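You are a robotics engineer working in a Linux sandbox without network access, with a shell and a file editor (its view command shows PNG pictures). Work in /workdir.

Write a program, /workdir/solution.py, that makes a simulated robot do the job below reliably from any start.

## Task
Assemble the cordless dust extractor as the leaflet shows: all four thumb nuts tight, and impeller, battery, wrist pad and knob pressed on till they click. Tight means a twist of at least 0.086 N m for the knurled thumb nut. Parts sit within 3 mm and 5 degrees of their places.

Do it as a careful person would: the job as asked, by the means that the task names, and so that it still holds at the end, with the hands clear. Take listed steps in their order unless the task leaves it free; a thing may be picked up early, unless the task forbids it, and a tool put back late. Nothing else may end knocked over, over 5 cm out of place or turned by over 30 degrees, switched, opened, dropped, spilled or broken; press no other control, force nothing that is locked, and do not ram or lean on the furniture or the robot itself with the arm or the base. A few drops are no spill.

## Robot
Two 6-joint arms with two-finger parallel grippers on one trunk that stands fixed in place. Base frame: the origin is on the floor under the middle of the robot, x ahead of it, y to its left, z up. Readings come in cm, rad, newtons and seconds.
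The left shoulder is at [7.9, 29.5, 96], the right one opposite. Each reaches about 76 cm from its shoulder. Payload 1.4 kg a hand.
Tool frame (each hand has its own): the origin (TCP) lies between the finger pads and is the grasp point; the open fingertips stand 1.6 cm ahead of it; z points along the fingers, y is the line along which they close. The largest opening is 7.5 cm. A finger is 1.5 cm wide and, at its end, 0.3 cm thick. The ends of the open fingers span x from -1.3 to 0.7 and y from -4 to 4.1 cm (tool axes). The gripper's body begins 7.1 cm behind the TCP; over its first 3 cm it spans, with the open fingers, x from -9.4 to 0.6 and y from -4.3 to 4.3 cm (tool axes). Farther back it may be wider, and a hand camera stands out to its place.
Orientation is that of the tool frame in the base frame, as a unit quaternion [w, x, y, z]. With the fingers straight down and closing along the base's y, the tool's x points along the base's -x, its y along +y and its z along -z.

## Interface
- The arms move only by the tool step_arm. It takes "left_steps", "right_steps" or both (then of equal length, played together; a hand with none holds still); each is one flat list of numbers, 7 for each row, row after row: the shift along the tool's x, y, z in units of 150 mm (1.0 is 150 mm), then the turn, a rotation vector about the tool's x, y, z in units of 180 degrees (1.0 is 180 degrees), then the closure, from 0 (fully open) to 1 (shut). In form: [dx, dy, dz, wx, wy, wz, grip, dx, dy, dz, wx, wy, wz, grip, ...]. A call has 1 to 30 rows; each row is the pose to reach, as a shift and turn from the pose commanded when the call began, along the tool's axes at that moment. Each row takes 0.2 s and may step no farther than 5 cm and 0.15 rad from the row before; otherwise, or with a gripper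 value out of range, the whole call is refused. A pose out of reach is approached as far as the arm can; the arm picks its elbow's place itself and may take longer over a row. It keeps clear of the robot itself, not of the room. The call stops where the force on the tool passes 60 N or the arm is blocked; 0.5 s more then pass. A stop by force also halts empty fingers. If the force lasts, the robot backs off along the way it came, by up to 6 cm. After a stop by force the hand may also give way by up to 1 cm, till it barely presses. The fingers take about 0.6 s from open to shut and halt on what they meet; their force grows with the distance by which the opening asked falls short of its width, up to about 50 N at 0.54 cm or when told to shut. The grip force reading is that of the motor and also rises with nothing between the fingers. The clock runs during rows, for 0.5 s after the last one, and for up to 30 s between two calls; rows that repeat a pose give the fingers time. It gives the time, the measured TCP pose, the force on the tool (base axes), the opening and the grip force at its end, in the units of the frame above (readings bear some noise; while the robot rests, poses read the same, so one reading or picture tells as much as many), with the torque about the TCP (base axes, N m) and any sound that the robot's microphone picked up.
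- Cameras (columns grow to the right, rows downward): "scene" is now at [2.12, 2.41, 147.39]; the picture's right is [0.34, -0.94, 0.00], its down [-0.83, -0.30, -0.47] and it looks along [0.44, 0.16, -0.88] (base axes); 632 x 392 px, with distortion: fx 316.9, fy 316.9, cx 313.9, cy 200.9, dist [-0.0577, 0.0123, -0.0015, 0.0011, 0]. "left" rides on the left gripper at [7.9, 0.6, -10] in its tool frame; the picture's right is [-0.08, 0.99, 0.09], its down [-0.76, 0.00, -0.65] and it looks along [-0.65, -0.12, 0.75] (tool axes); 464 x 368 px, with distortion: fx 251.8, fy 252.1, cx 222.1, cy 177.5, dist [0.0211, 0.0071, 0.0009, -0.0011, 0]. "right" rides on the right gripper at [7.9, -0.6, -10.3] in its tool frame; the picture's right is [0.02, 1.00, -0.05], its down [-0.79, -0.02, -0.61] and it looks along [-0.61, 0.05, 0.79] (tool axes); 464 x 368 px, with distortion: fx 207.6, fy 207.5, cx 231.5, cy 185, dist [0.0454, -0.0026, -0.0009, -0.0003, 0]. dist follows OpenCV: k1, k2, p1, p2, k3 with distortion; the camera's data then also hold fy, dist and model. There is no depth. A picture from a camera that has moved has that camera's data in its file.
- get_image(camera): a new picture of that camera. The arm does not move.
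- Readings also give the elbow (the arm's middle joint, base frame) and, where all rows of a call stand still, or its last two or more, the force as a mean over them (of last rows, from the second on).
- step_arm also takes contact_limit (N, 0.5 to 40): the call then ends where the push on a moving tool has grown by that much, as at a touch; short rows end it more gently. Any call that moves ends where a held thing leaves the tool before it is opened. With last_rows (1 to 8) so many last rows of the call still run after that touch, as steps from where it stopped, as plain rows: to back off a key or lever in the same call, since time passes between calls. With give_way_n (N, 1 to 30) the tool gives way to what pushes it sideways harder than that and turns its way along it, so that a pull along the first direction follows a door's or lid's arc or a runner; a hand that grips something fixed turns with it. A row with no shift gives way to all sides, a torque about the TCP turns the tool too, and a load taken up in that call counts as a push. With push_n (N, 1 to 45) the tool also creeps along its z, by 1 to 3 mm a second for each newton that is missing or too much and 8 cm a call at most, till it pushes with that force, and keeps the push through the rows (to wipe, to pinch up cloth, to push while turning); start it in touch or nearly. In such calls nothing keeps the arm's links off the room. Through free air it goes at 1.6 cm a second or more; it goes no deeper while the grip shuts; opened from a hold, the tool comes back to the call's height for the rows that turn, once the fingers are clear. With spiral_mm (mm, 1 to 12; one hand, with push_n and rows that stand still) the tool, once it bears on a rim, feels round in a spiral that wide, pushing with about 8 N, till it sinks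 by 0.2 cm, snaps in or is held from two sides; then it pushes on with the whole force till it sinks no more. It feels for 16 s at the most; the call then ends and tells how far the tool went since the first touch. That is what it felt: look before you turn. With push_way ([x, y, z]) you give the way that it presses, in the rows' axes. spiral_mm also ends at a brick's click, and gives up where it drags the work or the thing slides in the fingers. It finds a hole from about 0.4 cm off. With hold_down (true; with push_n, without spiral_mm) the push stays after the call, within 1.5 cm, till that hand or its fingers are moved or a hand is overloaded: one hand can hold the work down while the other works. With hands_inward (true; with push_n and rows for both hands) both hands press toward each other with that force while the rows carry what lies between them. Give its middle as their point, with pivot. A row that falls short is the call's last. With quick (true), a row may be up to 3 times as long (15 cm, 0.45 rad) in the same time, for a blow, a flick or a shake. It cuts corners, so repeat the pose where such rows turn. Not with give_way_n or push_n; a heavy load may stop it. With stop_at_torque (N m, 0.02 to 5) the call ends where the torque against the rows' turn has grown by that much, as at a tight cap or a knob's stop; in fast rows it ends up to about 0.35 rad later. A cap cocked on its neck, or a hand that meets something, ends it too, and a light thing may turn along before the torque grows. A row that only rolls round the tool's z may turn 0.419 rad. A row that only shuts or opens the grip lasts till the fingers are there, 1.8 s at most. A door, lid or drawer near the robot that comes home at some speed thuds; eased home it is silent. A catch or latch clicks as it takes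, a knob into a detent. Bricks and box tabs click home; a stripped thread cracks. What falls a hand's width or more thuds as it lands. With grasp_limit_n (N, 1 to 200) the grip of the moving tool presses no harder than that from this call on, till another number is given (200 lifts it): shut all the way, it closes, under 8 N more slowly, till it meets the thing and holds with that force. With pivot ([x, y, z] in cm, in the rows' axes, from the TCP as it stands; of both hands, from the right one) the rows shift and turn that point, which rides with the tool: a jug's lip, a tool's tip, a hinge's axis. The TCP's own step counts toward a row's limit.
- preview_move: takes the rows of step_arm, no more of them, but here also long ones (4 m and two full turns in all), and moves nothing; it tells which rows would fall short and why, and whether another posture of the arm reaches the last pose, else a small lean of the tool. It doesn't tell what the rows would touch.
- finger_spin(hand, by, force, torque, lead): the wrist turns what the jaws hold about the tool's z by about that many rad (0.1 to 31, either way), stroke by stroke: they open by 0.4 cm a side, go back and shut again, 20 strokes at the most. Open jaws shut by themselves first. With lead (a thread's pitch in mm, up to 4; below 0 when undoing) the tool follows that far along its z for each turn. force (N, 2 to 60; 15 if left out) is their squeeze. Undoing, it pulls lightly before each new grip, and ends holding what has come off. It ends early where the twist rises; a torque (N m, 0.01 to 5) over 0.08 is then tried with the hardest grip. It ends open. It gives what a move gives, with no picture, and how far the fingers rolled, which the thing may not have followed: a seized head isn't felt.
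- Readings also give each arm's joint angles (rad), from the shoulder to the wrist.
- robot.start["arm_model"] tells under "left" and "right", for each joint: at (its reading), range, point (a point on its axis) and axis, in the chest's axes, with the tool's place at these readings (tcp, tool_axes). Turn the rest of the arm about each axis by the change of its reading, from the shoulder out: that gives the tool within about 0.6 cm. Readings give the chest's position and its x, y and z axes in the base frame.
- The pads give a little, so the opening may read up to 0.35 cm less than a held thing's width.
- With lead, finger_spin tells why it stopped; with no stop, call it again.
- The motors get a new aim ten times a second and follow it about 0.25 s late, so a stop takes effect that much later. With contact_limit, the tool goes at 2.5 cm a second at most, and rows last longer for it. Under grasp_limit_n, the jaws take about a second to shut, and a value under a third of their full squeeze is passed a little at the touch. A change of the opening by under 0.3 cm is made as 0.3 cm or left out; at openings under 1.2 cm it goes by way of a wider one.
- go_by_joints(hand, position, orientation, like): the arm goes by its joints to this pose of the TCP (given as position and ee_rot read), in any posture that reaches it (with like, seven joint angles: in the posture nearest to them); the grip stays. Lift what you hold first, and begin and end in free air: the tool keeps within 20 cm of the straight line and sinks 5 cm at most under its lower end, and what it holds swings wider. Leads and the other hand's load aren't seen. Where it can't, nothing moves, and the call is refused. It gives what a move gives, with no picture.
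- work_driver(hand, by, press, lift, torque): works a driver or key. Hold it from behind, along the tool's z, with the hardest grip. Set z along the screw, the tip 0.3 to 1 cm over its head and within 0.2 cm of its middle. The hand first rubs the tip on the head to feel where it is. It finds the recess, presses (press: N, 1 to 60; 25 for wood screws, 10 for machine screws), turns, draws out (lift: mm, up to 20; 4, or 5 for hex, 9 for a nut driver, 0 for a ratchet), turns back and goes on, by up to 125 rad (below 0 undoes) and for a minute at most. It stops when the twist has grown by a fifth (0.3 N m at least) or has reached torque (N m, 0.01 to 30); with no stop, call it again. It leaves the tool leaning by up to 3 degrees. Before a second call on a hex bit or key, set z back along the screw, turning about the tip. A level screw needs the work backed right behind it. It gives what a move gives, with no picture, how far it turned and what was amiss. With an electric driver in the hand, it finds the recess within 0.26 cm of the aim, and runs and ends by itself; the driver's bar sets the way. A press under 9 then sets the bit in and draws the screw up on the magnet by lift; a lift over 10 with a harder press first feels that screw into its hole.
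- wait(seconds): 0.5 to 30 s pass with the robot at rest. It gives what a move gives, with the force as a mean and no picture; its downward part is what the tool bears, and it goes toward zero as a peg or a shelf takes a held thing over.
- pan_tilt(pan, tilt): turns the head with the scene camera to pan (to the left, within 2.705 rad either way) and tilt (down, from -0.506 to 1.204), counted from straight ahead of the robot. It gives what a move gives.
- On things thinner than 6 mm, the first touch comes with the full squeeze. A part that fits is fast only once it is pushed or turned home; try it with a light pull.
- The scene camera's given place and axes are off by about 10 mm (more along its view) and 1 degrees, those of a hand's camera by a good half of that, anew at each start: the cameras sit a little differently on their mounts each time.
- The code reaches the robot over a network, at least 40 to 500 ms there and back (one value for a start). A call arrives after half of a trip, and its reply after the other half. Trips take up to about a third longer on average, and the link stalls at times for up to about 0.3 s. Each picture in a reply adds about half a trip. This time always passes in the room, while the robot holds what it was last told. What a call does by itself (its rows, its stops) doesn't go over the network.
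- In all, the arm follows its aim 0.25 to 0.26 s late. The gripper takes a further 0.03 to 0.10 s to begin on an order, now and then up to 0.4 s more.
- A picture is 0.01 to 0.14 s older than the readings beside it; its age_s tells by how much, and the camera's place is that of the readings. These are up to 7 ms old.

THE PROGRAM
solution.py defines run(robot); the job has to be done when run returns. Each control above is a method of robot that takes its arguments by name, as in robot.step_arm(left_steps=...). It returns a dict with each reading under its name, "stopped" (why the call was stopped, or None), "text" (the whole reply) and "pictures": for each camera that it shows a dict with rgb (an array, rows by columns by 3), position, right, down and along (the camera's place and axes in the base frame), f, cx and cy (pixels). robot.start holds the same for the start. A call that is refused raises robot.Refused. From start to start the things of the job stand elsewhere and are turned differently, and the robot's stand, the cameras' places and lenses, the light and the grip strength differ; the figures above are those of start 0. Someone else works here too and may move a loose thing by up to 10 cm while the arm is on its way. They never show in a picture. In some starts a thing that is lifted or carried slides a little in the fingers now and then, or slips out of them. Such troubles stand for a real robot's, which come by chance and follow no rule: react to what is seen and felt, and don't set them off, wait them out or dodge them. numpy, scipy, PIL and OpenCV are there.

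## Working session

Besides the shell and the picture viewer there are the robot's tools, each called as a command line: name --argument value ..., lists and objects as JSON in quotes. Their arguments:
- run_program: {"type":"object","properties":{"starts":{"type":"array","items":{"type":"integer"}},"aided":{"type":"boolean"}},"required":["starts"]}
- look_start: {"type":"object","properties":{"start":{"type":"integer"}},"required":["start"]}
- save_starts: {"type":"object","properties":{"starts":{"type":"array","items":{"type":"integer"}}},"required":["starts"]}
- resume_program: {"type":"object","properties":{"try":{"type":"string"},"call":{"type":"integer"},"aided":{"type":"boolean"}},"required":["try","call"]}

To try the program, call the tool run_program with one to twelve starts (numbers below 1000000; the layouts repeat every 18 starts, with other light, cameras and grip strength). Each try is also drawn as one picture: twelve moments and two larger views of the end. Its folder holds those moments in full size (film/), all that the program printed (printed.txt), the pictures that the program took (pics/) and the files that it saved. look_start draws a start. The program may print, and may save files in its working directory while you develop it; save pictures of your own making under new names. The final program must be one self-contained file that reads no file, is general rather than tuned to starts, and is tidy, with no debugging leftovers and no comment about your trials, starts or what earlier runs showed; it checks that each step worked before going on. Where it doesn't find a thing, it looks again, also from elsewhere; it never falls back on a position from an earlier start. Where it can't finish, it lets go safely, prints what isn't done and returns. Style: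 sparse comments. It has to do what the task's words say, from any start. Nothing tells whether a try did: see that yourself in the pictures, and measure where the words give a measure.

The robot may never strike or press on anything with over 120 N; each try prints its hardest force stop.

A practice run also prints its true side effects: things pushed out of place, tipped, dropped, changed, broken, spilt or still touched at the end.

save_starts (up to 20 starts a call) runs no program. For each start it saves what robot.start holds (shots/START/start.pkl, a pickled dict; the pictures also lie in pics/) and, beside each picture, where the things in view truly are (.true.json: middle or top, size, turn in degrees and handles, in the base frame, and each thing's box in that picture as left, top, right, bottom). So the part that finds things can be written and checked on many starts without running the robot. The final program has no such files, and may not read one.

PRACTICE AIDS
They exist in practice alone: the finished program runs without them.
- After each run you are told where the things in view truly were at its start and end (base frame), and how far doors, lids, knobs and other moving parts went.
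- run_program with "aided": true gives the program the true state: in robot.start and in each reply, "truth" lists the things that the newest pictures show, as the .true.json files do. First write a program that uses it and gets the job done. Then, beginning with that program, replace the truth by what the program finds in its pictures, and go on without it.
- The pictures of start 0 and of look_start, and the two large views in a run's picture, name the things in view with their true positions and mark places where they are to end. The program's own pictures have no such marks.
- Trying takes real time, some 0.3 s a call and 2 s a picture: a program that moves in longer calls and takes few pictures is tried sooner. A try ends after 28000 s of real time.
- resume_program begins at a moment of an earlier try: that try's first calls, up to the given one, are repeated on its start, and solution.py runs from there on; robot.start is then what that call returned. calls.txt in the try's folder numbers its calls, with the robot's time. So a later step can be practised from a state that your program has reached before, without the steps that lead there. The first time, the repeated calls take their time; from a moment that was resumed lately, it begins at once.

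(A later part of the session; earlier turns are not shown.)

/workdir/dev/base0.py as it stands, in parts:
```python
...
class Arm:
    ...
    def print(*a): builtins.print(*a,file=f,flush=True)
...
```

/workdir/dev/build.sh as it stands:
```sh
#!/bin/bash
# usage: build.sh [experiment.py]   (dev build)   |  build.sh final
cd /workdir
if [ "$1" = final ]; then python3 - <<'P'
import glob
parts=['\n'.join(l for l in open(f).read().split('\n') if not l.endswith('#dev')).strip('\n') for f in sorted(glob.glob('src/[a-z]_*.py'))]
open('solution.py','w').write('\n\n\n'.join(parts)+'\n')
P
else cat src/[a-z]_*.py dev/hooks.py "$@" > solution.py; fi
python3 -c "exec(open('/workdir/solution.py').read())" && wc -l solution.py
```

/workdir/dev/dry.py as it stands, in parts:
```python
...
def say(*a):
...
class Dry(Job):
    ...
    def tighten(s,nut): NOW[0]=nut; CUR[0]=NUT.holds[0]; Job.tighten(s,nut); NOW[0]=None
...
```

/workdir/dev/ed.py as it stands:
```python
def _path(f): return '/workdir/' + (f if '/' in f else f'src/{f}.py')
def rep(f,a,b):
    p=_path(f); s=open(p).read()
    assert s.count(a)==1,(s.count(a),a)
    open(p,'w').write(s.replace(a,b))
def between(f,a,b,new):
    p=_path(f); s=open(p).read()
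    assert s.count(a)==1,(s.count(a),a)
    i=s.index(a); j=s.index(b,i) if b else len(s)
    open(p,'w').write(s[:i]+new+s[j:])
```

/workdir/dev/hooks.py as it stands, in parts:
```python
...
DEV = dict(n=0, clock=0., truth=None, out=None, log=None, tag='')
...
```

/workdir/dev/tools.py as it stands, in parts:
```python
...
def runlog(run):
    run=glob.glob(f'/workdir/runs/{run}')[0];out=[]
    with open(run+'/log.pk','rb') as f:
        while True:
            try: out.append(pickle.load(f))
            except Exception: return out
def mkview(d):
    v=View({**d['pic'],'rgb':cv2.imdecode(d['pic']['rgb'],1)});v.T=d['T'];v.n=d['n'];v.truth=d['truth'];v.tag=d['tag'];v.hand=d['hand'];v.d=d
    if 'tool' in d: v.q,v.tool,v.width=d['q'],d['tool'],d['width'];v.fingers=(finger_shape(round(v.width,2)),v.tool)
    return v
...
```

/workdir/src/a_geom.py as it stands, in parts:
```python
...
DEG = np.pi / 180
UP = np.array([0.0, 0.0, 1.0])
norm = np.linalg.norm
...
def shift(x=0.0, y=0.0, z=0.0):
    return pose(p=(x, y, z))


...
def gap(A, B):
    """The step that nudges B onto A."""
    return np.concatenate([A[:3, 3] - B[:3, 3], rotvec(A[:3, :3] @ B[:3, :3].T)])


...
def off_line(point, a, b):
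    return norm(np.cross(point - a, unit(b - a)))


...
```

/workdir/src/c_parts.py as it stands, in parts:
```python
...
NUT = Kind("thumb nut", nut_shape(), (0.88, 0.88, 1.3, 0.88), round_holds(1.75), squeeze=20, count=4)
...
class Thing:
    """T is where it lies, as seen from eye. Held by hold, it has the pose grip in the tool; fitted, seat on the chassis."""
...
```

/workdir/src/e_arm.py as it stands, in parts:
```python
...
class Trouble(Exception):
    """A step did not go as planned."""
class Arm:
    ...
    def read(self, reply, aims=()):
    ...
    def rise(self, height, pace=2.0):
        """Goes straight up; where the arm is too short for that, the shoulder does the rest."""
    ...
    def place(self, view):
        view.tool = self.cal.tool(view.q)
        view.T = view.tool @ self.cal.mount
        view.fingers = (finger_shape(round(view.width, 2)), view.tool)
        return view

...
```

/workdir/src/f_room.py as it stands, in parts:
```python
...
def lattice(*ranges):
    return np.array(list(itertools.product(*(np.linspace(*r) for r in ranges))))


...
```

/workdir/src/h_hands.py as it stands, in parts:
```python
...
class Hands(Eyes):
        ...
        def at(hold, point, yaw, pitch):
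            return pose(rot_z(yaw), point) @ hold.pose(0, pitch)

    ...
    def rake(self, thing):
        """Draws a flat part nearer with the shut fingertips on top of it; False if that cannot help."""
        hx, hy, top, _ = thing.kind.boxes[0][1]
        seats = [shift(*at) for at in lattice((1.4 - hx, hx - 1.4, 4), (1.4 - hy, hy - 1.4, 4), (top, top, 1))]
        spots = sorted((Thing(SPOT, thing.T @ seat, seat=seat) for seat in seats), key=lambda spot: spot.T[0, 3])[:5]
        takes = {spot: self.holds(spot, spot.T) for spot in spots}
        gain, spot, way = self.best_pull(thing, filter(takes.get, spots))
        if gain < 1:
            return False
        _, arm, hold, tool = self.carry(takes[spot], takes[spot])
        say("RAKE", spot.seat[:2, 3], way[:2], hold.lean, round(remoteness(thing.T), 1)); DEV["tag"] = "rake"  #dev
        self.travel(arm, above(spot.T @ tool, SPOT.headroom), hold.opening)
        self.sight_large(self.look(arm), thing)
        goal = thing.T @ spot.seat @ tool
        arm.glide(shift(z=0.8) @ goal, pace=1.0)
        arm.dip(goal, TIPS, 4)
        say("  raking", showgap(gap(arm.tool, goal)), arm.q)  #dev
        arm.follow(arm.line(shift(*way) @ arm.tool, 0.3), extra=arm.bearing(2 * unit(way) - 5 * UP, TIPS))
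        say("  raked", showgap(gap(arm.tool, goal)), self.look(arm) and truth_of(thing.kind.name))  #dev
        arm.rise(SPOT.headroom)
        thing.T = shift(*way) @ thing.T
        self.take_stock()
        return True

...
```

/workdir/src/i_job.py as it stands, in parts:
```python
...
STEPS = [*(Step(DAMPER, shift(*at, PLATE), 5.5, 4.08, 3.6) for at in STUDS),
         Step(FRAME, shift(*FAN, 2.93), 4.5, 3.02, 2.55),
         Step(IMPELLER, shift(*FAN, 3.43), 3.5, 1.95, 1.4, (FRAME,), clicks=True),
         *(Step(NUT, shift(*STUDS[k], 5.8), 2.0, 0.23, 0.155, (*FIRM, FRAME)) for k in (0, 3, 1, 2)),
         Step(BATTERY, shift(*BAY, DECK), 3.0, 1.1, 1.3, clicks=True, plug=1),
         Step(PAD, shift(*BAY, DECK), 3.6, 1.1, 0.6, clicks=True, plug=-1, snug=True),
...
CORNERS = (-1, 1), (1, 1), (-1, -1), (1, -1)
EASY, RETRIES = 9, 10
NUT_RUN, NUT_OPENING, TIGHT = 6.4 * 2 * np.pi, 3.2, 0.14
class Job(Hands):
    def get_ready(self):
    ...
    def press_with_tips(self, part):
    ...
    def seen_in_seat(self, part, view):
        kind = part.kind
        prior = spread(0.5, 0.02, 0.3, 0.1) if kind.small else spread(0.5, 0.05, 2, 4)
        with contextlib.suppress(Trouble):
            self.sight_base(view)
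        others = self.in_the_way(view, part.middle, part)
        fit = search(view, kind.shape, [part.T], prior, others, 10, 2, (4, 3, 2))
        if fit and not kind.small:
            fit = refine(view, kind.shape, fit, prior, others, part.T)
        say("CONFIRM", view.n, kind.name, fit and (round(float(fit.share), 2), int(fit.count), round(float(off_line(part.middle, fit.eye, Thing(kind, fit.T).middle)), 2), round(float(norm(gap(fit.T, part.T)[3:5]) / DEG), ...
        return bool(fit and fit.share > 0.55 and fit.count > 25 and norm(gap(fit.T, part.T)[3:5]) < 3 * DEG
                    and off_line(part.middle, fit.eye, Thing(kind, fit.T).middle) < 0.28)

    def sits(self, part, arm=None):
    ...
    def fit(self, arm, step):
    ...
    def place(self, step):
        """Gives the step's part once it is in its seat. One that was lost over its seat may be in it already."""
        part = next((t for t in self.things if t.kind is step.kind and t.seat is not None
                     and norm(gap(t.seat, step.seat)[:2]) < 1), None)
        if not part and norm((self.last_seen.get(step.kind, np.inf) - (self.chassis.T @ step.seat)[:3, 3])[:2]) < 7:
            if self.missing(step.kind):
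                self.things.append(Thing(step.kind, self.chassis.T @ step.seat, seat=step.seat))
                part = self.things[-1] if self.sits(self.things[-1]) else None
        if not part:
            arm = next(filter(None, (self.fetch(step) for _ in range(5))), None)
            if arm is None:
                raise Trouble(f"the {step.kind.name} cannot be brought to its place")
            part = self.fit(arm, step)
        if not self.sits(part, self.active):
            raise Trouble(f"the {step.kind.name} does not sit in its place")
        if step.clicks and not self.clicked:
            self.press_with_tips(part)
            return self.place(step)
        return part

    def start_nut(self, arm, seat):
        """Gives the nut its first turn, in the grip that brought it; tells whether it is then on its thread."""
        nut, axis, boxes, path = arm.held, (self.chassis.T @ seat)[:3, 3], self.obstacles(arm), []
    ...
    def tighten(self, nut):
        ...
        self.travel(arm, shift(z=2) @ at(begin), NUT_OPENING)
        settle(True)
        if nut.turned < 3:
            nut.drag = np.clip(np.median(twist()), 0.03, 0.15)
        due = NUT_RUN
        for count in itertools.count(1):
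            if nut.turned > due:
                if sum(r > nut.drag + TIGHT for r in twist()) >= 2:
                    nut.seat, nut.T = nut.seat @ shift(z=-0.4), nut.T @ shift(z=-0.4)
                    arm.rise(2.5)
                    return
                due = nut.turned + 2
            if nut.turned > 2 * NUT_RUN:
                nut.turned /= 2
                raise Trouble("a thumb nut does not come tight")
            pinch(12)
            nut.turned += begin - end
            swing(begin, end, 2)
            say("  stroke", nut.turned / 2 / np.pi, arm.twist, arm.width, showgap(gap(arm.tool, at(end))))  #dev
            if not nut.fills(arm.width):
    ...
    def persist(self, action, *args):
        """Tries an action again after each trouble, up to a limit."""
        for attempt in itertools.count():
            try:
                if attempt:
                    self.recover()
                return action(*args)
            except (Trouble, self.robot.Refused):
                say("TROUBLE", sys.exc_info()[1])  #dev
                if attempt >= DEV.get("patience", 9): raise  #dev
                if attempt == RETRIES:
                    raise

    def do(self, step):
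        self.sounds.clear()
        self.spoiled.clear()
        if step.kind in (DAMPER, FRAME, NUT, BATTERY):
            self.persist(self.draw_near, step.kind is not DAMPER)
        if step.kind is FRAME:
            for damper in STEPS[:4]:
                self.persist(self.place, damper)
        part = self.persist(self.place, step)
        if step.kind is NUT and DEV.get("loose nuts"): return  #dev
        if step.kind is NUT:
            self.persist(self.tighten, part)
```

View /workdir/v/a.png

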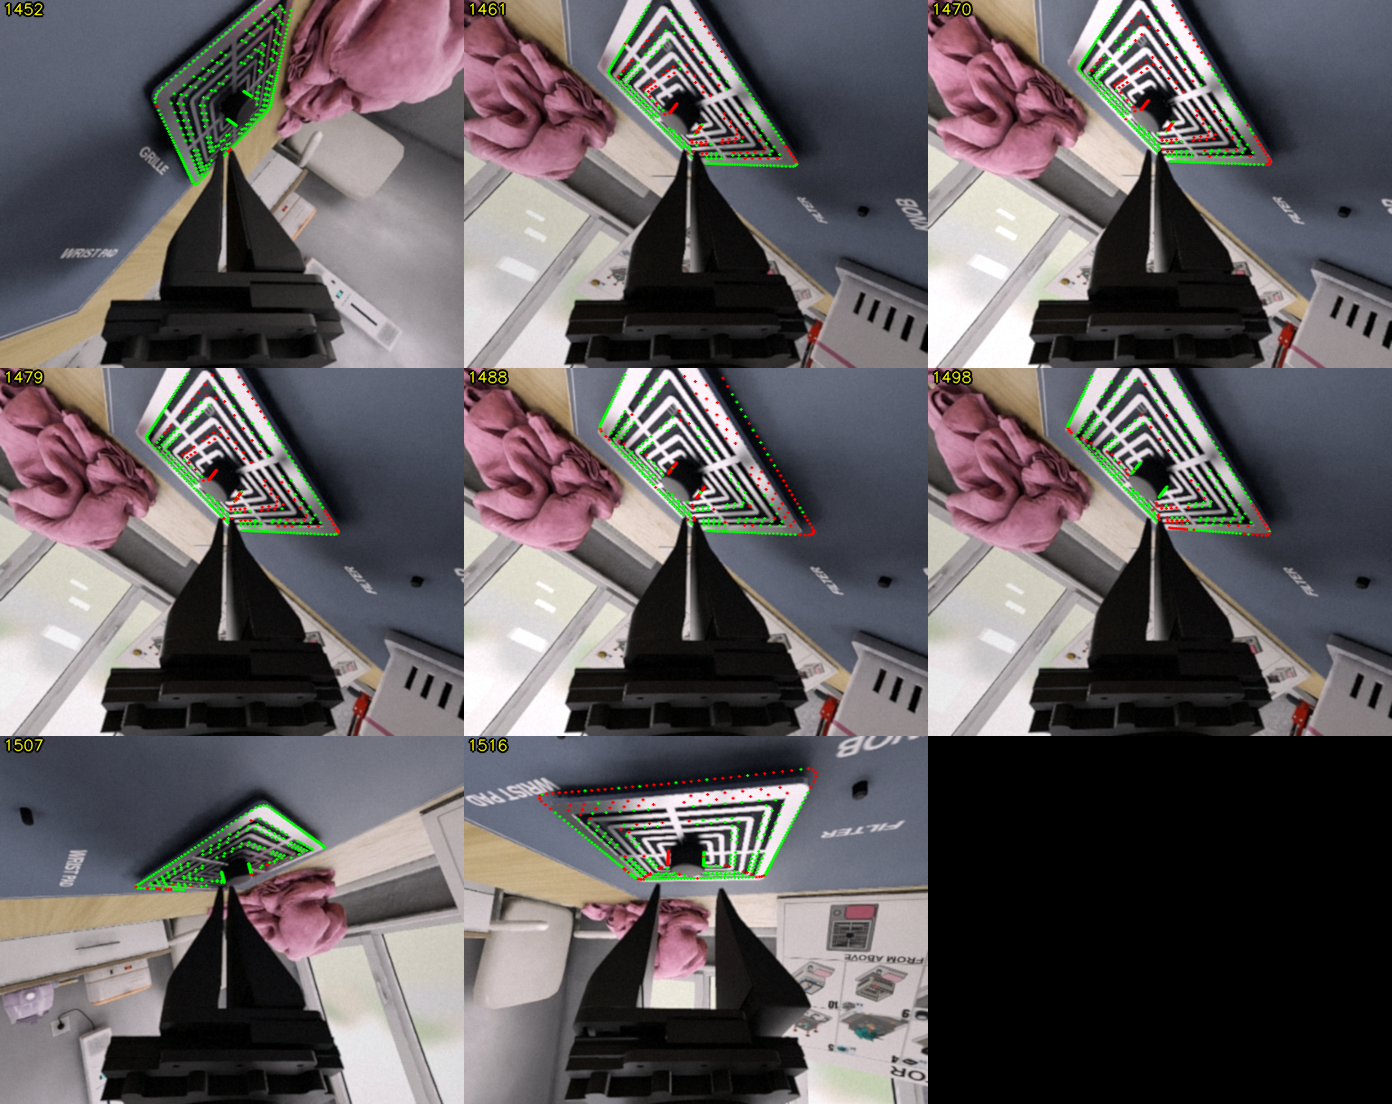

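```bash
cd /workdir && cat src/g_eyes.py; sed -n 36,110p src/f_room.py; sed -n 137,220p src/f_room.py; grep -n "deadline" dev/hooks.py
```

```text
# ---------------------------------------------------------------- finding things

TABLE_HEIGHT = 74.5
SHARP_RANGE = 36
TIPPED = lattice((43 * DEG, 90 * DEG, 2), (0, 345 * DEG, 24))
WARM = 1, 0, -1
SPECKS = ((WARM, (DAMPER, NUT)), ((0.25, 0.25, 0), (NUT,)), ((-0.17, -0.17, -0.17), (KNOB,)))


def flat(T):
    return pose(rot_z(yaw_of(T)), T[:3, 3])


def slide_to(T, z, eye):
    """T moved along the line of sight to the height z."""
    ray = T[:3, 3] - eye
    return shift(*ray * (z - T[2, 3]) / ray[2]) @ T


def find_board(view):
    """The best fit of the board to the bluish patches of a picture."""
    grid = lattice((5, 105, 201), (-75, 75, 301), (TABLE_HEIGHT, TABLE_HEIGHT, 1)).reshape(201, 301, 3)
    colour = cv2.blur(view.sample(view.project(grid)), (3, 3))
    blue = (colour[..., 2] - colour[..., 0]) / (colour.sum(2) + 60)
    guesses = []
    for share in (88, 90, 92):
        mask = cv2.morphologyEx(np.uint8(blue > np.percentile(blue, share)), cv2.MORPH_OPEN, np.ones((3, 3)))
        _, labels, stats, _ = cv2.connectedComponentsWithStats(mask)
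        middle, (a, b), angle = cv2.minAreaRect(np.float32(grid[labels == 1 + stats[1:, 4].argmax()][:, :2]))
        yaw = wrap((angle + 90 * (a > b)) * DEG, np.pi)
        guesses += [pose(rot_z(yaw + k * 1.5 * DEG), (*middle, TABLE_HEIGHT + z)) for k in range(-2, 3) for z in (-2, 0, 2)]
    return search(view, BOARD.shape, guesses, spread(2, 1, 0.5, 3), radius=40, tries=5)


def tipped(kind, tilt, yaw):
    """The pose of a small part that rests at the origin with its top tipped toward yaw."""
    radius, half = kind.size[0], kind.size[2] / 2
    height = max(half * abs(np.cos(tilt)) + 0.55 * radius * np.sin(tilt), radius * np.sin(tilt))
    return shift(z=height) @ spin(yaw) @ pose(rot([0, tilt, 0])) @ shift(z=-half)


def foot_of(kind, T):
    """The point on the ground under a small part."""
    middle = [0, 0, kind.size[2] / 2]
    return apply(T, middle) - apply(tipped(kind, tilt_of(T), 0), middle)


def resting(kind, T, eye, board, margin):
    """The poses in which a large part seen at T can rest: on the board, on the table, or across the board's edge."""
    table, step, poses = board[2, 3], BOARD.size[2], []
    for z in (step, 0, step / 2):
        here = slide_to(flat(T), table + z, eye)
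        local = apply(inv(board), here[:3, 3])[:2]
        beyond = abs(local) - BOARD.size[:2]
        side = beyond.argmax()
        out, beyond = board[:3, side] * np.sign(local[side]), beyond[side]
        half = abs(out @ here[:3, :2]) @ np.subtract(kind.size[:2], kind.size[3]) + kind.size[3]
        if z == step and beyond < margin or z == 0 and beyond > half - margin:
            poses.append(here)
        elif z == step / 2 and -margin < beyond < half + margin:
            tilt = step / (beyond + half)
            poses.append(nudge(slide_to(here, table + half * tilt, eye), np.r_[0, 0, 0, tilt * np.cross(UP, out)]))
    return poses


def perches(point, eye, boxes, margin):
    """Where the line of sight through a point meets the top of a box with room for a small part, the likeliest first."""
    frames, sizes = boxes
    broad = np.flatnonzero(sizes[:, :2].min(1) > 1.5)
    up, ray = frames[broad, 2], point - eye
    points = eye + np.outer((sizes[broad, 2] - up[:, :3] @ eye - up[:, 3]) / (up[:, :3] @ ray), ray)
    doubt = np.maximum(box_distances(boxes, points)[broad].diagonal(), 0.5 - box_distances(boxes, points + 0.6 * UP).min(0))
    return sorted(points[doubt < doubt.min() + margin], key=lambda p: -p[2]) if doubt.min() < 0.29 else []


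def perched(kind, T, eye, boxes, margin):
    """The poses in which a small part seen at T can rest."""
    foot = foot_of(kind, T)
    return [shift(*point - foot) @ T for point in perches(foot, eye, boxes, margin)]


def specks(view, board, mix):
    """Points where something of a small part's size stands out in a mix of R, G and B."""
    grid = apply(board, lattice((-25, 17, 169), (-55, 55, 441), (1.2, 1.2, 1))).reshape(169, 441, 3)
    pixels = view.project(grid)
    level = cv2.GaussianBlur(np.log(np.maximum(view.sample(pixels), 0) + 15) @ np.float32(mix), (0, 0), 0.8)
    for operation, size in ((cv2.MORPH_CLOSE, 7 if sum(mix) < 0 else 5), (cv2.MORPH_TOPHAT, 15), (cv2.MORPH_OPEN, 5 if sum(mix) else 3)):
        level = cv2.morphologyEx(level, operation, cv2.getStructuringElement(cv2.MORPH_ELLIPSE, (size, size)))
    level = cv2.GaussianBlur(level, (0, 0), 1.5)
    peaks = (level == cv2.dilate(level, np.ones((7, 7)))) & (level > 0.15) & view.inside(pixels, 10)
    return list(zip(level[peaks], grid[peaks]))


class Eyes(Room):
    def in_the_way(self, view, near, *skip):
        return [view.fingers, self.shelf.body] + [t.body for t in self.things if t not in skip and norm(t.T[:3, 3] - near) < 20]

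    def loose(self, kind):
        return [thing for thing in self.things if thing.kind is kind and thing.seat is None]

    def missing(self, kind):
        return sum(thing.kind is kind for thing in self.things) < kind.count

    def vacant(self, point, anywhere=False):
        """Whether a part that is not yet known could lie at this point; with anywhere, also on top of a large one."""
        x, y, _ = apply(inv(self.board.T), point)
        taken = [(pose(rot_z(yaw_of(t.T)), t.middle - 15 * UP), (*t.kind.size[:2], 30, t.kind.size[3]))
                 for t in self.things if t.kind.small or not anywhere]
        return -24 < x < 16.5 and abs(y) < 55 and not (taken and box_distances(packed(taken), point[None]).min() < 0.5)

    def find_large(self, view, kind, places):
        """The best fit of a large part within some 7 cm of any of the places, or None."""
        period = 2 * np.pi / (7 if kind is IMPELLER else kind.fold)
        eye, found, fits, tried = view.T[:3, 3], [], [], []
        for place, yaw in itertools.product(places, np.linspace(0, period, round(period / 0.2), endpoint=False)):
            if view.inside(view.project(place), -30):
                scale = view.focal[0] / norm(place - eye)
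                found += match(view, kind.shape, pose(rot_z(yaw), place), [view.fingers], 7.5 * scale, 1.2 if scale < 6 else 2, 2)
        for _, T in sorted(found, key=lambda m: -m[0]):
            at = slide_to(T, self.level, eye)[:3, 3]
            if len(tried) < 10 and sum(norm(at - p) < 3 for p in tried) < 3 and self.vacant(at) and view.inside(view.project(at)):
                tried.append(at)
                fits += [Fit(view, kind.shape, rest, spread(1, 0.1, 0.5, 6), self.in_the_way(view, at), (5, 3, 2, 2))
                         for rest in resting(kind, T, eye, self.board.T, 0.8)]
        fit = max(fits, key=merit, default=None)
        say("  large", view.n, kind.name, fit and (round(fit.share, 2), int(fit.count), show(fit.T))); dev_fit(view, kind, fit)  #dev
        return fit if fit and fit.share > 0.6 and fit.count > 30 else None

    def shows(self, view, point):
        eye = view.T[:3, 3]
        reach = first_hit(eye, unit(point + ring(0.6, 0, n=4) - eye), self.in_the_way(view, point))[0]
        return view.inside(view.project(point), 12) and reach.min() > norm(point - eye) - 1.5

    def leads(self, view, kinds, anywhere=False):
        """Points of a view that may be unknown small parts, the plainest first, each with the kinds it may be."""
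        boxes = packed(self.boxes())
        found = [(strength, point, [kind for kind in kinds if kind in suits])
                 for mix, suits in SPECKS if set(kinds) & set(suits) for strength, point in specks(view, self.board.T, mix)]
        for _, point, may_be in sorted(found, key=lambda lead: -lead[0]):
            for foot in perches(point - 0.6 * UP, view.T[:3, 3] - 0.6 * UP, boxes, 0.1)[:1] or [point - 0.6 * UP]:
                if self.vacant(foot, anywhere) and self.shows(view, foot + 0.6 * UP):
                    yield foot + 0.6 * UP, may_be

    @staticmethod
    def vote(kind, point, views, attitude, boxes):
        """How well a small part in an attitude (tilt, yaw) explains the views near a point: score, outline share, thing."""
        T, scores, fits = shift(*point - 0.6 * UP) @ tipped(kind, *attitude), [], []
        for view in views:
            radius = 1.2 * view.focal[0] / ((point - view.T[:3, 3]) @ view.T[:3, 2])
            for score, at in match(view, kind.shape, T, [view.fingers], radius, 1.0, 1):
                for rest in perched(kind, at, view.T[:3, 3], boxes, 0.1)[:1]:
                    scores.append(score)
                    fits.append(Fit(view, kind.shape, rest, spread(1, 0.03, 0.3, 3), [view.fingers], (2, 2)))
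        if 2 * len(fits) < max(len(views), 1):
            return 0, 0, None
        share, best = np.mean([fit.share for fit in fits]), max(fits, key=merit)
        T = min(perched(kind, best.T, best.eye, boxes, 0.2), default=best.T,
                key=lambda at: sum(off_line(at[:3, 3], fit.eye, fit.T[:3, 3]) for fit in fits if fit is not best))
        return np.mean(scores) * share ** 2 * (0.87 if attitude[0] else 1), share, Thing(kind, T, best.eye)

    def identify(self, kinds, point, views):
        """The best vote for a small part at a point, by the nearest views."""
        boxes = packed(self.boxes())
        near = sorted((v for v in views if self.shows(v, point) and norm(point - v.T[:3, 3]) < SHARP_RANGE),
                      key=lambda v: norm(point - v.T[:3, 3]))[:3]
        votes = [self.vote(kind, point, near, (tilt, 0), boxes) for kind in kinds for tilt in (0, np.pi)[:1 + (kind is not DAMPER)]]
        if 0.3 < max(vote[1] for vote in votes) < 0.88:
            votes += [self.vote(kind, point, near, at, boxes) for kind in kinds for at in TIPPED[24 * (kind is not NUT):]]
        score, share, thing = max(votes, key=lambda vote: vote[0])
        if share > 0.6 and thing.kind is NUT and thing.lying:  # on wood it has a faint outline, but a warmer colour
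            warmth = [max((strength for strength, at in specks(view, self.board.T, WARM)
                           if off_line(at, view.T[:3, 3], thing.middle) < 0.9), default=0) for view in near]
            score += 0.3 * min(np.mean(warmth), 0.5) - 0.04
        return score, share, thing

    def find_small(self, views, kinds, anywhere=False):
        """Adds the small parts of these kinds that the views show and that are not yet known."""
        votes, tried = [], []
        for view in views[::-1]:
            for point, may_be in self.leads(view, kinds, anywhere):
                may_be = [kind for kind in may_be if not any(kind is was and norm(point - at) < 1.2 for at, was in tried)]
                if may_be and norm(point - view.T[:3, 3]) < SHARP_RANGE:
                    tried += [(point, kind) for kind in may_be]
                    votes.append(self.identify(may_be, point, views))
        for score, _, thing in sorted((vote for vote in votes if vote[1] > 0.65), key=lambda vote: -vote[0]):
            say("  small", thing.kind.name, score, _, show(thing.T), self.vacant(thing.middle, anywhere)); DEV.setdefault("cand", []).append((score, _, thing.T, thing.kind, self.vacant(thing.middle, anywhere)))  #dev
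            likely = self.vacant(thing.middle) and tilt_of(thing.T) < 0.3
            if score > (0.4 if not self.missing(thing.kind) else 0.17 if likely else 0.23) and self.vacant(thing.middle, anywhere):
                self.things.append(thing)

    def find(self, views, kind, anywhere=False):
        if kind.small:
            self.find_small(views, [kind], anywhere)
            return
        places = apply(self.board.T, lattice((-15, 11, 3), (-40, 40, 7), (BOARD.size[2], BOARD.size[2], 1)))
        fit = max(filter(None, (self.find_large(view, kind, places) for view in views)), key=merit, default=None)
        if fit:
            self.things.append(Thing(kind, fit.T, fit.eye))

    def seek(self, kind, last_seen=None):
        """Looks about for a missing part: where it was last seen, from the head, and all over the table."""
        def pictures():
            if last_seen is not None and kind.small:
                yield self.glance(last_seen)
            view = self.overview()
            yield [view]
            points = [point for point, _ in itertools.islice(self.leads(view, [kind]), 5)]
            yield from map(self.glance, points if kind.small or last_seen is None else [last_seen])
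            if not self.loose(kind):
                points = apply(self.board.T, lattice((-16, 10, 3), (-40, 40, 5), (1.5, 1.5, 1)))
                yield from map(self.glance, sorted(points, key=lambda p: -p[1] if last_seen is None else norm(p - last_seen)))

        say("SEEK", kind.name, last_seen); DEV["tag"] = "seek " + kind.name  #dev
        for views in pictures():
            self.find(views, kind, last_seen is not None)
            if not self.missing(kind):
                return

    def take_bearings(self, pan):
        """Turns the head to the table, and sets its camera upright by the board."""
        self.robot.pan_tilt(pan=pan, tilt=1.1)
        reply = self.robot.get_image(camera="scene")
        view = View(reply["pictures"]["scene"])
        fit = find_board(view)
        if not fit or fit.share < 0.45:
            raise Trouble("the board is not in sight")
        upright = nudge(view.T, np.r_[0, 0, 0, np.cross(fit.T[:3, 2], UP)]) @ inv(view.T)
        self.board = Thing(BOARD, flat(upright @ fit.T))
        self.head = view.T = self.board.T @ inv(fit.T) @ view.T
        dev_view(None, view, reply)  #dev
        return view

    def sight_shelf(self, view):
        """Places the robot's own shelf by where its arms stand, and by its edge where that shows against the table."""
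        self.shelf.T = shift(*np.mean([arm.cal.x[:3] for arm in self.arms], 0) + SHELF_HEIGHT * UP)
        edge = patch(*SHELF.size[:3], "dark", keep=lambda x, y, z: (x > 0) & (abs(y) < 22), step=0.5)
        fit = Fit(view, [edge], self.shelf.T, spread(1, 0.001, 0.001, 1), (), (6, 4, 2))
        say("  shelf", fit.share, showgap(gap(fit.T, self.shelf.T)))  #dev
        if fit.share > 0.8 and abs(yaw_of(fit.T)) < 2.5 * DEG and abs(gap(fit.T, self.shelf.T)[0]) < 1.6:
            self.shelf.T = fit.T

    def overview(self):
        """A picture from the head; notes it if the board has slid."""
        self.park()
        reply = self.robot.get_image(camera="scene")
        view = View(reply["pictures"]["scene"])
        view.T = self.head
        guesses = [self.board.T @ spin(turn * DEG) for turn in (0, -2, 2, -4, 4)]
        fit = search(view, BOARD.shape, guesses, spread(1, 0.001, 0.001, 2), [self.shelf.body], 25)
        say("  board", fit.share, showgap(gap(fit.T, self.board.T)))  #dev
        if fit and fit.share > 0.45 and norm(gap(fit.T, self.board.T) * [1, 1, 0, 0, 0, 30]) > 0.3:
            self.board.T = slide_to(flat(fit.T), self.board.T[2, 3], fit.eye)
        dev_view(None, view, reply)  #dev
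        return view

    def look(self, arm):
        view = arm.look()
        if arm.held:
            arm.held.T = view.tool @ arm.held.grip
        return view

    def peer(self, arm, point, distance, slants, opening=None):
        """A picture of a point from the first slant (yaw, pitch, lean in degrees) that can be had, or None."""
        boxes = self.obstacles(arm)
        for yaw, pitch, lean in np.array(slants) * DEG:
            T = pose(rot_z(heading(arm.side, point) + yaw) @ rot([0, -pitch, 0]) @ rot([lean, 0, 0]) @ FINGERS_DOWN)
            T = shift(*point - apply(T @ arm.cal.mount, [0, -0.15 * distance, distance])) @ T
            T = shift(z=max(0, self.level + 12 - T[2, 3])) @ T
            q, sight = arm.cal.joints(T, 0.06), np.linspace(point, (T @ arm.cal.mount)[:3, 3], 10)[3:]
            if q is not None and self.clearance(arm, q, 7.5, boxes) > 2 and box_distances(boxes, sight).min() > 0.5:
                with contextlib.suppress(Trouble):
                    self.travel(arm, T, opening)
                    return self.look(arm)
        return None

    def glance(self, point):
        """Pictures of a point from two sides, by the handier arm."""
        tilts = sorted(itertools.product((10, -10, 30, -30, 50, 70), (0, 20, -20, 40, -40)), key=norm)
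        for arm in sorted(self.arms, key=lambda arm: norm(point - shoulder(arm.side)) - 15 * (arm is self.active)):
            looks = (self.peer(arm, point, 22, [(yaw, *tilt) for tilt in tilts], 1.6) for yaw in (-45, 45, 0))
            views = list(itertools.islice(filter(None, looks), 2))
            if views:
                return views
        return []

    def learn_chassis(self, arm, view):
        known, rough = self.chassis.T, len(arm.cal.sightings) < 3
        guesses = [known @ shift(z=z) @ spin(a * DEG) for z, a in lattice((-3, 3, 5), (-5, 5, 3))] if rough else [known]
        arm.place(view)
        fit = search(view, CHASSIS.shape, guesses, spread(2, 2, 4, 5), [view.fingers], 65 if rough else 25, 5, (9, 6, 4, 3, 2))
        say("cal", view.n, fit and (round(float(fit.share), 2), int(fit.count), showgap(gap(fit.T, known)))); dev_fit(view, CHASSIS, fit)  #dev
        if not fit or fit.share < 0.7:
            return False
        arm.cal.add(view.q, view, fit, known)
        arm.cal.solve()
        return True

    def calibrate(self, arm):
        """Looks at the chassis from several sides to learn how the arm and its camera truly stand."""
        views, missed = [], []
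        DEV["tag"] = "cal"  #dev
        for yaw, pitch, lean, opening in ((0, 0, 0, 7.5), (-35, 10, 0, 3), (-80, 15, 20, 2), (0, 25, 0, 1.6),
                                          (80, 15, -20, 2.5), (35, 10, 0, 3.5), (0, -15, 0, 5)):
            slants = [(yaw, pitch, lean), (yaw * 0.8, pitch + 10, lean * 1.3), (yaw * 0.7, pitch + 20, lean * 1.3), (yaw, pitch - 15, 0)]
            view = self.peer(arm, apply(self.chassis.T, [0, 0, DECK]), 25, slants, opening)
            if view:
                views.append(view)
                arm.learn_fingers(view)
                arm.cal.solve()
                if not self.learn_chassis(arm, view):
                    missed.append(view)
        for view in missed:
            self.learn_chassis(arm, view)
        say(arm.cal.x[:3], arm.cal.x[3:18] * 1e3, arm.cal.x[18:21], arm.cal.x[21:] * 1e3)  #dev
        if len(arm.cal.sightings) < 3:
            raise Trouble(f"the {arm.hand} hand cannot see the chassis")
        return [arm.place(view) for view in views]

SIGHT = np.linspace((7.9, 0, -10, 0.3), (2.4, 0, -2.2, 0.5), 8)


def packed(boxes):
    """Boxes, given as pairs of a pose and a size as in Kind, made ready for box_distances."""
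    return np.array([inv(T) for T, _ in boxes]), np.array([size for _, size in boxes], float)


def box_distances(boxes, points):
    frames, sizes = boxes
    x, y, z = (frames[:, :3, :3] @ points.T + frames[:, :3, 3:]).transpose(1, 0, 2)
    hx, hy, height, corner = sizes.T[..., None]
    x, y, up = abs(x) - (hx - corner), abs(y) - (hy - corner), abs(z - height / 2) - height / 2
    return outside(outside(x, y) - corner, up)


def outside(a, b):
    """The distance from a square corner, given those from its two sides."""
    return np.where((a > 0) & (b > 0), np.sqrt(a * a + b * b), np.maximum(a, b))


# The robot's own shelf and the feet of its arms, with the berth that it gives them.
OWN_BODY = packed([(shift(z=78.9), (16.4, 45, 6.8, 0)), *((shift(6, y, 84), (5.9, 5.9, 14, 5)) for y in (30, -30))])


class Room:
    def __init__(self, robot):
        self.robot, self.sounds = robot, []
        self.arms = [Arm(robot, hand, self.sounds) for hand in ("left", "right")]
        self.board = self.chassis = self.head = self.active = None
        self.shelf = Thing(SHELF, shift(z=SHELF_HEIGHT))
        self.things, self.last_seen, self.spoiled, self.daring = [], {}, [], 0.0

    @property
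    def level(self):
        return self.board.T[2, 3] + BOARD.size[2]

    @property
    def clicked(self):
        heard = "".join(self.sounds)
        return max(heard.rfind("snap"), heard.rfind("click")) > heard.rfind("pop")

    def boxes(self, *skip):
        """The table, the board and what lies on them."""
        boxes = [(shift(z=self.board.T[2, 3] - 20), (200, 200, 20, 0))]
        for thing in (self.board, *self.things):
            if thing not in skip and thing.grip is None:
                boxes += [(thing.T @ shift(*at), size) for at, size in thing.kind.boxes or [((0, 0), thing.kind.size)]]
        return boxes

    def obstacles(self, arm, *skip):
        leaflet = self.board.T @ shift(x=17.5) @ pose(rot([0, 33 * DEG, 0])) @ shift(x=10), (10, 24, 32, 0)
        other_hand = self.rest(-arm.side) @ shift(z=-30), (11, 7, 32, 0)
        return packed([*self.boxes(*skip), leaflet, (self.shelf.T, SHELF.size), other_hand])

    def clearance(self, arm, q, opening, boxes, landing=False):
        """Room left round the arm and its load. When landing, what lies lower than the fingertips is no matter to them."""
        T, (told, joints, _) = arm.cal.tool(q), chain(arm.side, q)
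        balls, fingers = np.vstack([HAND, SIGHT]) if landing else HAND, finger_points(round(opening, 1))
        centres = np.vstack([apply(T, balls[:, :3]), np.linspace(joints[2], joints[3], 6)])
        room = (box_distances(boxes, centres) - np.r_[balls[:, 3], [5] * 6]).min()
        if told[0, 3] < 38:
            room = min(room, (box_distances(OWN_BODY, apply(told, HAND[:, :3])) - HAND[:, 3]).min(),
                       box_distances(OWN_BODY, apply(told, fingers)).min())
        points = apply(T, fingers)
        near = box_distances(boxes, T[None, :3, 3])[:, 0] < 20
        if landing:
            near &= boxes[0][:, 2] @ np.r_[points[points[:, 2].argmin()], 1] + 0.25 < boxes[1][:, 2]
        elif arm.held:
            hx, hy, height, _ = arm.held.kind.size
            n = int(hx) + 2
            points = np.vstack([points, apply(T @ arm.held.grip, lattice((-hx, hx, n), (-hy, hy, n), (0, height, 2)))])
        return box_distances((boxes[0][near], boxes[1][near]), points).min(initial=room) + landing * self.daring

    def strain(self, arm, T, opening, boxes, rise, care=1.0, limit=np.inf):
    def travel(self, arm, T, opening=None):
        """Moves the tool to T through free air."""
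        if arm is not self.active:
            self.park()
            self.active, arm.adrift = arm, True
        if arm.adrift:
            arm.resync()
        arm.bound_for, goal, boxes = T, arm.cal.joints(T, 0.02), self.obstacles(arm)
        if goal is None:
            raise Trouble("the place is out of reach")
        wide = arm.width if opening is None else max(arm.width, opening)
        ends = [(arm.cal.tool(q), self.clearance(arm, q, wide, boxes)) for q in (arm.q, goal)]

        def shortage(corners):
            worst = 0.0
            for q in (q for a, b in zip(corners, corners[1:]) for q in arm.sweep(a, b, 2.0)[:-2]):
                at = arm.cal.tool(q)[:3, 3]
                wanted = min(3, *(room - 0.3 + 0.2 * norm(at - end[:3, 3]) for end, room in ends))
                worst = max(worst, wanted - self.clearance(arm, q, wide, boxes))
            return worst

        hub = arm.cal.joints(grip_pose(np.array([33, 18 * arm.side, self.level + 19]), -0.4 * arm.side, 0.3))
        routes = [[self.lifted(arm, arm.q, h), *via, self.lifted(arm, goal, h)]
                  for h, via in ((0, ()), (6, ()), (9, ()), (11, ()), (14, ()), (17, ()), (22, ()), (15, [hub]), (22, [hub]))]
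        best = np.inf, None
        for route in routes:
            corners = [arm.q, *route, goal]
            best = min(best, (shortage(corners), corners), key=lambda option: option[0])
            if best[0] == 0:
                break
        short, corners = best
        say("travel", arm.hand, show(T), "short", short, "ends", ends[0][1], ends[1][1])  #dev
        if short > 2:
            raise Trouble("there is no free way")
        legs = [arm.sweep(a, b) for a, b in zip(corners, corners[1:]) if abs(a - b).max() > 0.002]
        arm.follow([q for leg in legs for q in leg] or [goal], opening)

    @staticmethod
    def rest(side):
        return grip_pose(np.array([26, 48 * side, 96]), 0.6 * side, 0.1)

    def park(self):
        if self.active:
            self.travel(self.active, self.rest(self.active.side))
            self.active = None


13:    if time.time() > DEV.get('deadline', 1e99): raise SystemError('dev deadline')
```

```bash
cd /workdir && cat > /tmp/e.py <<'E'
exec(open('/workdir/dev/ed.py').read())
rep('h_hands','''        seats = [shift(*at) for at in lattice((1.4 - hx, hx - 1.4, 4), (1.4 - hy, hy - 1.4, 4), (top, top, 1))]
''','''        seats = [shift(*at) for at in lattice((1.4 - hx, hx - 1.4, 4), (1.4 - hy, hy - 1.4, 4), (top, top, 1)) if norm(at[:2]) > 3]
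''')
rep('h_hands','''"""Draws a flat part nearer with the shut fingertips on top of it; False if that cannot help."""''','''"""Draws a flat part nearer with the shut fingertips on its rim; False if that cannot help."""''')
rep('i_job','''        return bool(fit and fit.share > 0.55 and fit.count > 25 and norm(gap(fit.T, part.T)[3:5]) < 3 * DEG
                    and off_line(part.middle, fit.eye, Thing(kind, fit.T).middle) < 0.28)
''','''        middle = part.middle - 0.25 * min(part.turned / NUT_RUN, 1) * UP
        return bool(fit and fit.share > 0.55 and fit.count > 25 and norm(gap(fit.T, part.T)[3:5]) < 3 * DEG
                    and off_line(middle, fit.eye, Thing(kind, fit.T).middle) < 0.28)
''')
rep('i_job','''                    nut.seat, nut.T = nut.seat @ shift(z=-0.4), nut.T @ shift(z=-0.4)
                    arm.rise(2.5)
''','''                    arm.rise(2.5)
                    nut.seat, nut.T = nut.seat @ shift(z=-0.4), nut.T @ shift(z=-0.4)
''')
rep('i_job','''            except (Trouble, self.robot.Refused):
                say("TROUBLE", sys.exc_info()[1])  #dev
''','''            except Exception:
                say("TROUBLE", sys.exc_info()[1], "" if sys.exc_info()[0] is Trouble else "BUG " + traceback.format_exc())  #dev
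                if sys.exc_info()[0] is SystemError: raise  #dev
''')
rep('i_job','''        """Gives the step's part once it is in its seat. One that was lost over its seat may be in it already."""''','''        """Gets the step's part into its seat and makes it fast. One that was lost over its seat may be in it already."""''')
rep('i_job','''            self.press_with_tips(part)
            return self.place(step)
        return part
''','''            self.press_with_tips(part)
            self.place(step)
        if step.kind is NUT and DEV.get("loose nuts"): return  #dev
        if step.kind is NUT:
            self.tighten(part)
''')
rep('i_job','''        part = self.persist(self.place, step)
        if step.kind is NUT and DEV.get("loose nuts"): return  #dev
        if step.kind is NUT:
            self.persist(self.tighten, part)
''','''        self.persist(self.place, step)
''')
rep('i_job','EASY, RETRIES = 9, 10','EASY, RETRIES = 9, 12')
E
python3 /tmp/e.py; cat > src/z_main.py <<'E'

def run(robot):
    job, left = Job(robot), list(STEPS)
    try:
        job.get_ready()
        while left:
            job.do(left[0])
            left.pop(0)
    except Exception as trouble:
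        print(f"Stopped: {trouble}. Not done: {', '.join(step.kind.name for step in left)}.")
        with contextlib.suppress(Exception):
            job.persist(job.recover)
    try:
        job.persist(job.park)
    except Exception as trouble:
        print(f"The hand could not be drawn clear: {trouble}.")
E
grep -n "turned" src/c_parts.py; cat dev/dry.py | head -120; cat dev/dryall
```

```text
40:             turned([(1.18, 0.75), (1.18, 1.56), (1.09, 1.65)], "orange")]
51:    return [turned([(1.6, 0), (1.6, 1.74), (1.35, 1.94)], "teal"), drum(0.99, 1.94, 3.15, "teal", n=16),
173:KNOB = Kind("knob", [turned([(1.09, 0), (1.08, 1.36), (0.96, 1.48)], "dark"), spot(0.76, 1.48, "light", n=32)],
206:    turned: float = 0.0
exec(open('/workdir/dev/tools.py').read())
OUT=[]
def say(*a):
    if a[0]=='PICK': OUT.append('%s%d%s'%(a[2][0].upper(),round(a[5]),'*'*int(a[6])+'^'*(sys._getframe(1).f_locals['hold'].lift>0))); CUR[0]=sys._getframe(1).f_locals['hold']
    elif a[0]=='DRAG': OUT[-1]='drag(%.0f y%.0f)'%(float(a[3][1:6]),float(a[3].split('y')[1][:-1]))
    elif a[0]=='PECK' and sys._getframe(1).f_locals['arm'].q[2]<.8: OUT.append('e%.2f'%sys._getframe(1).f_locals['arm'].q[2])
    elif a[0]=='  dipped' and sys._getframe(1).f_locals['arm'].q[2]<.7: OUT.append('pe%.2f'%sys._getframe(1).f_locals['arm'].q[2])
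    elif a[0]=='plan' and 7<a[1]<1e9: OUT.append('s%.0f'%a[1])
    elif a[0]=='SET DOWN': OUT.append('>down')
    elif a[0]=='STAND UP': OUT.append('standup(%.0f)'%a[1])
    elif a[0]=='RAKE': OUT.append('rake%s'%(a[1:],))
    elif a[0]=='TIGHTEN': OUT.append('t%s%d:%.1f'%(a[1][0].upper(),a[2],a[3]))
    elif a[0]=='TROUBLE': OUT.append('!!'+str(a[1]))
    elif a[0]=='travel' and a[4]>.8: OUT.append('short%.1f'%a[4])
def follow(s,path,opening=None,extra=0):
    s.q=s.motor=s.aim=np.array(path[-1]); s.twist=.4 if NOW[0] and NOW[0].turned>41 else .06; s.reply={s.hand+'_grasp_force':0,s.hand+'_wrist_force':0}
    if opening is not None: s.width=s.opening=opening
def grip(s,opening,squeeze=200): s.opening=opening; s.width=opening or CUR[0].width
def dip(s,goal,point,force=0):
    q=s.q.copy(); q[1]-=s.height(goal,point)/s.jacobian(point)[2,1]; follow(s,[q]); s.sounds.append('snap')
Arm.follow=follow; Arm.grip=grip; Arm.dip=dip; Arm.play=Arm.ease=lambda *a,**k:None
def trim(s,goal,point,tol): d=s.landing(goal,point)[1]; d[1]=0; follow(s,[s.q+d])
Arm.trim=trim
CUR=[None]; NOW=[None]
class Dry(Job):
    def look(s,arm): return type('V',(),dict(tool=arm.tool))
    def sight_base(s,*a,**k): pass
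    sight_small=sight_large=sight_held=take_stock=peek=sight_base
    def sits(s,*a): return True
    stands_pull=sits
    def tighten(s,nut): NOW[0]=nut; CUR[0]=NUT.holds[0]; Job.tighten(s,nut); NOW[0]=None
    def lose(s,t,p):
        tilt=round(tilt_of(t.T)/(np.pi/2))*np.pi/2; t.T=shift(*t.middle[:2],s.level)@tipped(t.kind,tilt,np.arctan2(t.T[1,2],t.T[0,2]))
def world(n,rng):
    H=Dry(Fake(n)); B,tr=load('/workdir/dev/layouts.pkl')[n]; H.board=Thing(BOARD,B)
    for t in tr:
        for nm,k in NAMES.items():
            if nm in t['name']:
                T=tpose(t)
                if k.small and t['tilt']>15: T=shift(*T[:2,3],tpose(truth_of('chassis',tr)[0])[2,3]-.9)@tipped(k,t['tilt']*DEG,yaw_of(B)+np.pi)
                H.things.append(Thing(k,T))
    H.chassis=[t for t in H.things if t.kind is CHASSIS][0]; H.chassis.seat=np.eye(4); H.board.T[2,3]=H.chassis.T[2,3]-.9
    for t in H.things:
        if not t.kind.small and t is not H.chassis and t.T[2,3]<H.level-.3: t.T=resting(t.kind,t.T,t.T[:3,3]+50*UP,H.board.T,.1)[-1]
    for nm,T in load('/workdir/dev/extras.pkl').get(n,[]):
        if nm=='knob' and not H.loose(KNOB): H.things.append(Thing(KNOB,H.board.T@T))
    for a in H.arms: follow(a,[a.cal.joints(H.rest(a.side))])
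    return H
if __name__=='__main__':
  for n in map(int,sys.argv[1:]):
    H=world(n%18,np.random.default_rng(n)); DEV['patience']=0; line=[]; t0=time.time()
    for st in STEPS:
        OUT.clear(); CUR[0]=st.kind
        if not H.loose(st.kind): line.append(st.kind.name[-4:]+' -'); continue
        H.missing=lambda k:False
        try: H.do(st)
        except Trouble as e:
            for a in H.arms:
                if a.held: a.held.grip=None; a.held=None
            t=H.loose(st.kind)[0]; t.seat=st.seat; t.T=H.chassis.T@st.seat
        line.append(" ".join(OUT))
    print(n,'(%.0f %.0f y%.0f)'%(*H.chassis.T[:2,3],yaw_of(H.chassis.T)/DEG),'%.0fs'%(time.time()-t0),'|'.join(line).replace('mper ','').replace(' nut ','').replace('cannot be got at','NOGET').replace('the ','').replace('thumb',''),flush=True)
#!/bin/bash
cd /workdir; export OMP_NUM_THREADS=1 OPENBLAS_NUM_THREADS=1; echo ${@:-$(seq 0 16)} | tr ' ' '\n' | xargs -P2 -n1 python3 dev/dry.py 2>&1 | sort -n | tail -18
```

```bash
cd /workdir && dev/dryall 2 10 | cut -c1-900; cat > dev/only.py <<'E'
LIMIT = 1500
ONLY = range(7)
_N = {"held": 0, "stroke": 0}
_say = say
def say(*a):
    _say(*a)
    key = str(a[0]).strip()
    if key in _N:
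        _N[key] += 1
        if key == "held" and _N[key] == 2: raise Trouble("injected")
        if key == "stroke" and _N[key] in (6, 17): raise ValueError("injected")
E
dev/build.sh dev/full.py dev/only.py
```

```text
2 (47 1 y-45) 61s drag(50 y-45) L20|L20|R25|L30|L25|L25|drag(47 y-45) R25 tR14:2.4|R30 tL25:1.8|s9 R30** >down L20 tL14:2.4|s10 R40 pe0.69 >down R19 tR20:2.4|R21|R30|R15|L20|rake(array([4.  , 1.33]), array([-3.91, -0.83]), np.float64(0.0), np.float64(6.9)) R41** >down R29|rake(array([-4.4 ,  1.47]), array([-5.87, -1.25]), np.float64(0.8400000000000001), np.float64(14.6)) rake(array([-4.4,  4.4]), array([-6.,  0.]), np.float64(0.0), np.float64(8.6)) s8 R35
10 (49 2 y-85) 26s drag(49 y-85) L20|L25|L25|L30|L30|L25|R25 tL14:2.4|R30 tR29:1.8|L30 tL25:2.2|R10 tR20:2.4|L30|R30|knob -|L20|s12 R40 >down R29|R30
2547 solution.py
```

run_program --starts '[167,166]' --aided true

```text
start 167: the program ran to its end; ended at 795 s after 403 calls; force stops 0; side effects: none; picture: runs/043_start167/film.png
truly, at the start (base frame, cm): extractor chassis middle [42.3, -5.0, 78.2], turned 95.0 degrees; rubber damper middle [36.4, 20.5, 75.7], turned -86.0 degrees; rubber damper middle [37.8, 17.8, 75.7], turned 10.0 degrees; rubber damper middle [29.7, -5.0, 75.7], turned 7.0 degrees; rubber damper middle [29.4, 0.4, 75.7], turned 144.0 degrees; fan frame middle [52.6, 9.3, 76.5], turned 55.0 degrees; extractor hood middle [49.2, 24.9, 79.4], turned -60.0 degrees; pleated filter middle [47.6, -40.7, 76.3], turned -77.0 degrees; top grille middle [44.8, -24.0, 76.3], turned 79.0 degrees; fan impeller middle [40.4, 9.8, 76.8], turned -94.0 degrees; knurled thumb nut middle [29.6, -11.2, 75.9], turned -162.0 degrees; knurled thumb nut middle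 [32.4, -22.0, 75.9], turned 45.0 degrees; knurled thumb nut middle [23.2, -33.2, 75.0], turned 19.0 degrees; knurled thumb nut middle [24.4, -40.9, 75.0], turned -101.0 degrees; battery pack middle [28.4, 25.4, 76.2], turned -157.0 degrees; wrist pad middle [30.8, -34.1, 77.0], turned -5.0 degrees
truly, at the end (base frame, cm): extractor chassis middle [42.2, -5.0, 78.2], turned 95.0 degrees; rubber damper middle [42.9, -1.3, 77.6], turned -109.0 degrees; rubber damper middle [36.4, -9.1, 77.6], turned -1.0 degrees; rubber damper middle [35.7, -2.0, 77.6], turned 118.0 degrees; fan frame middle [39.6, -5.2, 79.4], turned 5.0 degrees; extractor hood middle [49.2, 24.9, 79.4], turned -60.0 degrees; pleated filter middle [47.6, -40.7, 76.3], turned -77.0 degrees; top grille middle [48.5, -26.1, 76.3], turned 79.0 degrees; fan impeller middle [39.6, -5.2, 80.2], turned -97.0 degrees; knurled thumb nut middle [43.5, -8.5, 81.3], turned 163.0 degrees; knurled thumb nut middle [32.4, -22.0, 75.9], turned 45.0 degrees; knurled thumb nut middle [23.2, -33.2, 75.0], turned 19.0 degrees; knurled thumb nut middle [24.4, -40.9, 75.0], turned -101.0 degrees; battery pack middle [28.4, 25.4, 76.2], turned -157.0 degrees; wrist pad middle [30.8, -34.1, 77.0], turned -5.0 degrees; speed knob middle [25.6, -7.7, 75.1], turned -170.0 degrees

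start 166: the program ran to its end; ended at 1017 s after 461 calls; force stops 0; side effects: none; picture: runs/043_start166/film.png
truly, at the start (base frame, cm): extractor chassis middle [34.2, 5.1, 77.3], turned 89.0 degrees; rubber damper middle [37.0, 41.1, 73.9], turned 75.0 degrees; rubber damper middle [19.5, 14.1, 73.9], turned 136.0 degrees; fan frame middle [41.9, 19.5, 75.5], turned 168.0 degrees; extractor hood middle [43.9, 31.3, 78.5], turned 87.0 degrees; pleated filter middle [44.9, -12.7, 75.4], turned -74.0 degrees; top grille middle [41.7, -30.0, 75.3], turned 89.0 degrees; fan impeller middle [29.2, 23.4, 75.9], turned 67.0 degrees; knurled thumb nut middle [22.7, -9.4, 74.9], turned -133.0 degrees; knurled thumb nut middle [20.5, -36.7, 74.9], turned 82.0 degrees; knurled thumb nut middle [28.0, -27.4, 74.9], turned -20.0 degrees; knurled thumb nut middle [20.9, -33.4, 74.9], turned 106.0 degrees; battery pack middle [22.9, 35.9, 75.2], turned -65.0 degrees; wrist pad middle [29.9, -33.9, 76.0], turned 51.0 degrees; speed knob middle [18.9, -17.5, 74.1], turned -32.0 degrees; extractor lesson board middle [35.0, 1.1, 74.1], turned -91.0 degrees
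truly, at the end (base frame, cm): extractor chassis middle [34.1, 5.1, 77.3], turned 89.0 degrees; rubber damper middle [27.9, 1.7, 76.7], turned 99.0 degrees; rubber damper middle [35.1, 1.6, 76.7], turned 4.0 degrees; rubber damper middle [28.0, 8.8, 76.7], turned -28.0 degrees; fan frame middle [31.5, 5.2, 78.4], turned 179.0 degrees; extractor hood middle [43.9, 31.3, 78.5], turned 87.0 degrees; pleated filter middle [44.9, -12.7, 75.4], turned -74.0 degrees; top grille middle [41.7, -30.0, 75.3], turned 89.0 degrees; fan impeller middle [31.5, 5.3, 79.3], turned 52.0 degrees; knurled thumb nut middle [35.0, 1.5, 80.3], turned 165.0 degrees; knurled thumb nut middle [20.5, -36.7, 74.9], turned 82.0 degrees; knurled thumb nut middle [28.0, -27.4, 74.9], turned -20.0 degrees; knurled thumb nut middle [20.9, -33.4, 74.9], turned 106.0 degrees; battery pack middle [22.9, 36.0, 75.2], turned -65.0 degrees; wrist pad middle [29.9, -33.9, 76.0], turned 51.0 degrees; speed knob middle [18.9, -17.5, 74.1], turned -32.0 degrees
crash
```

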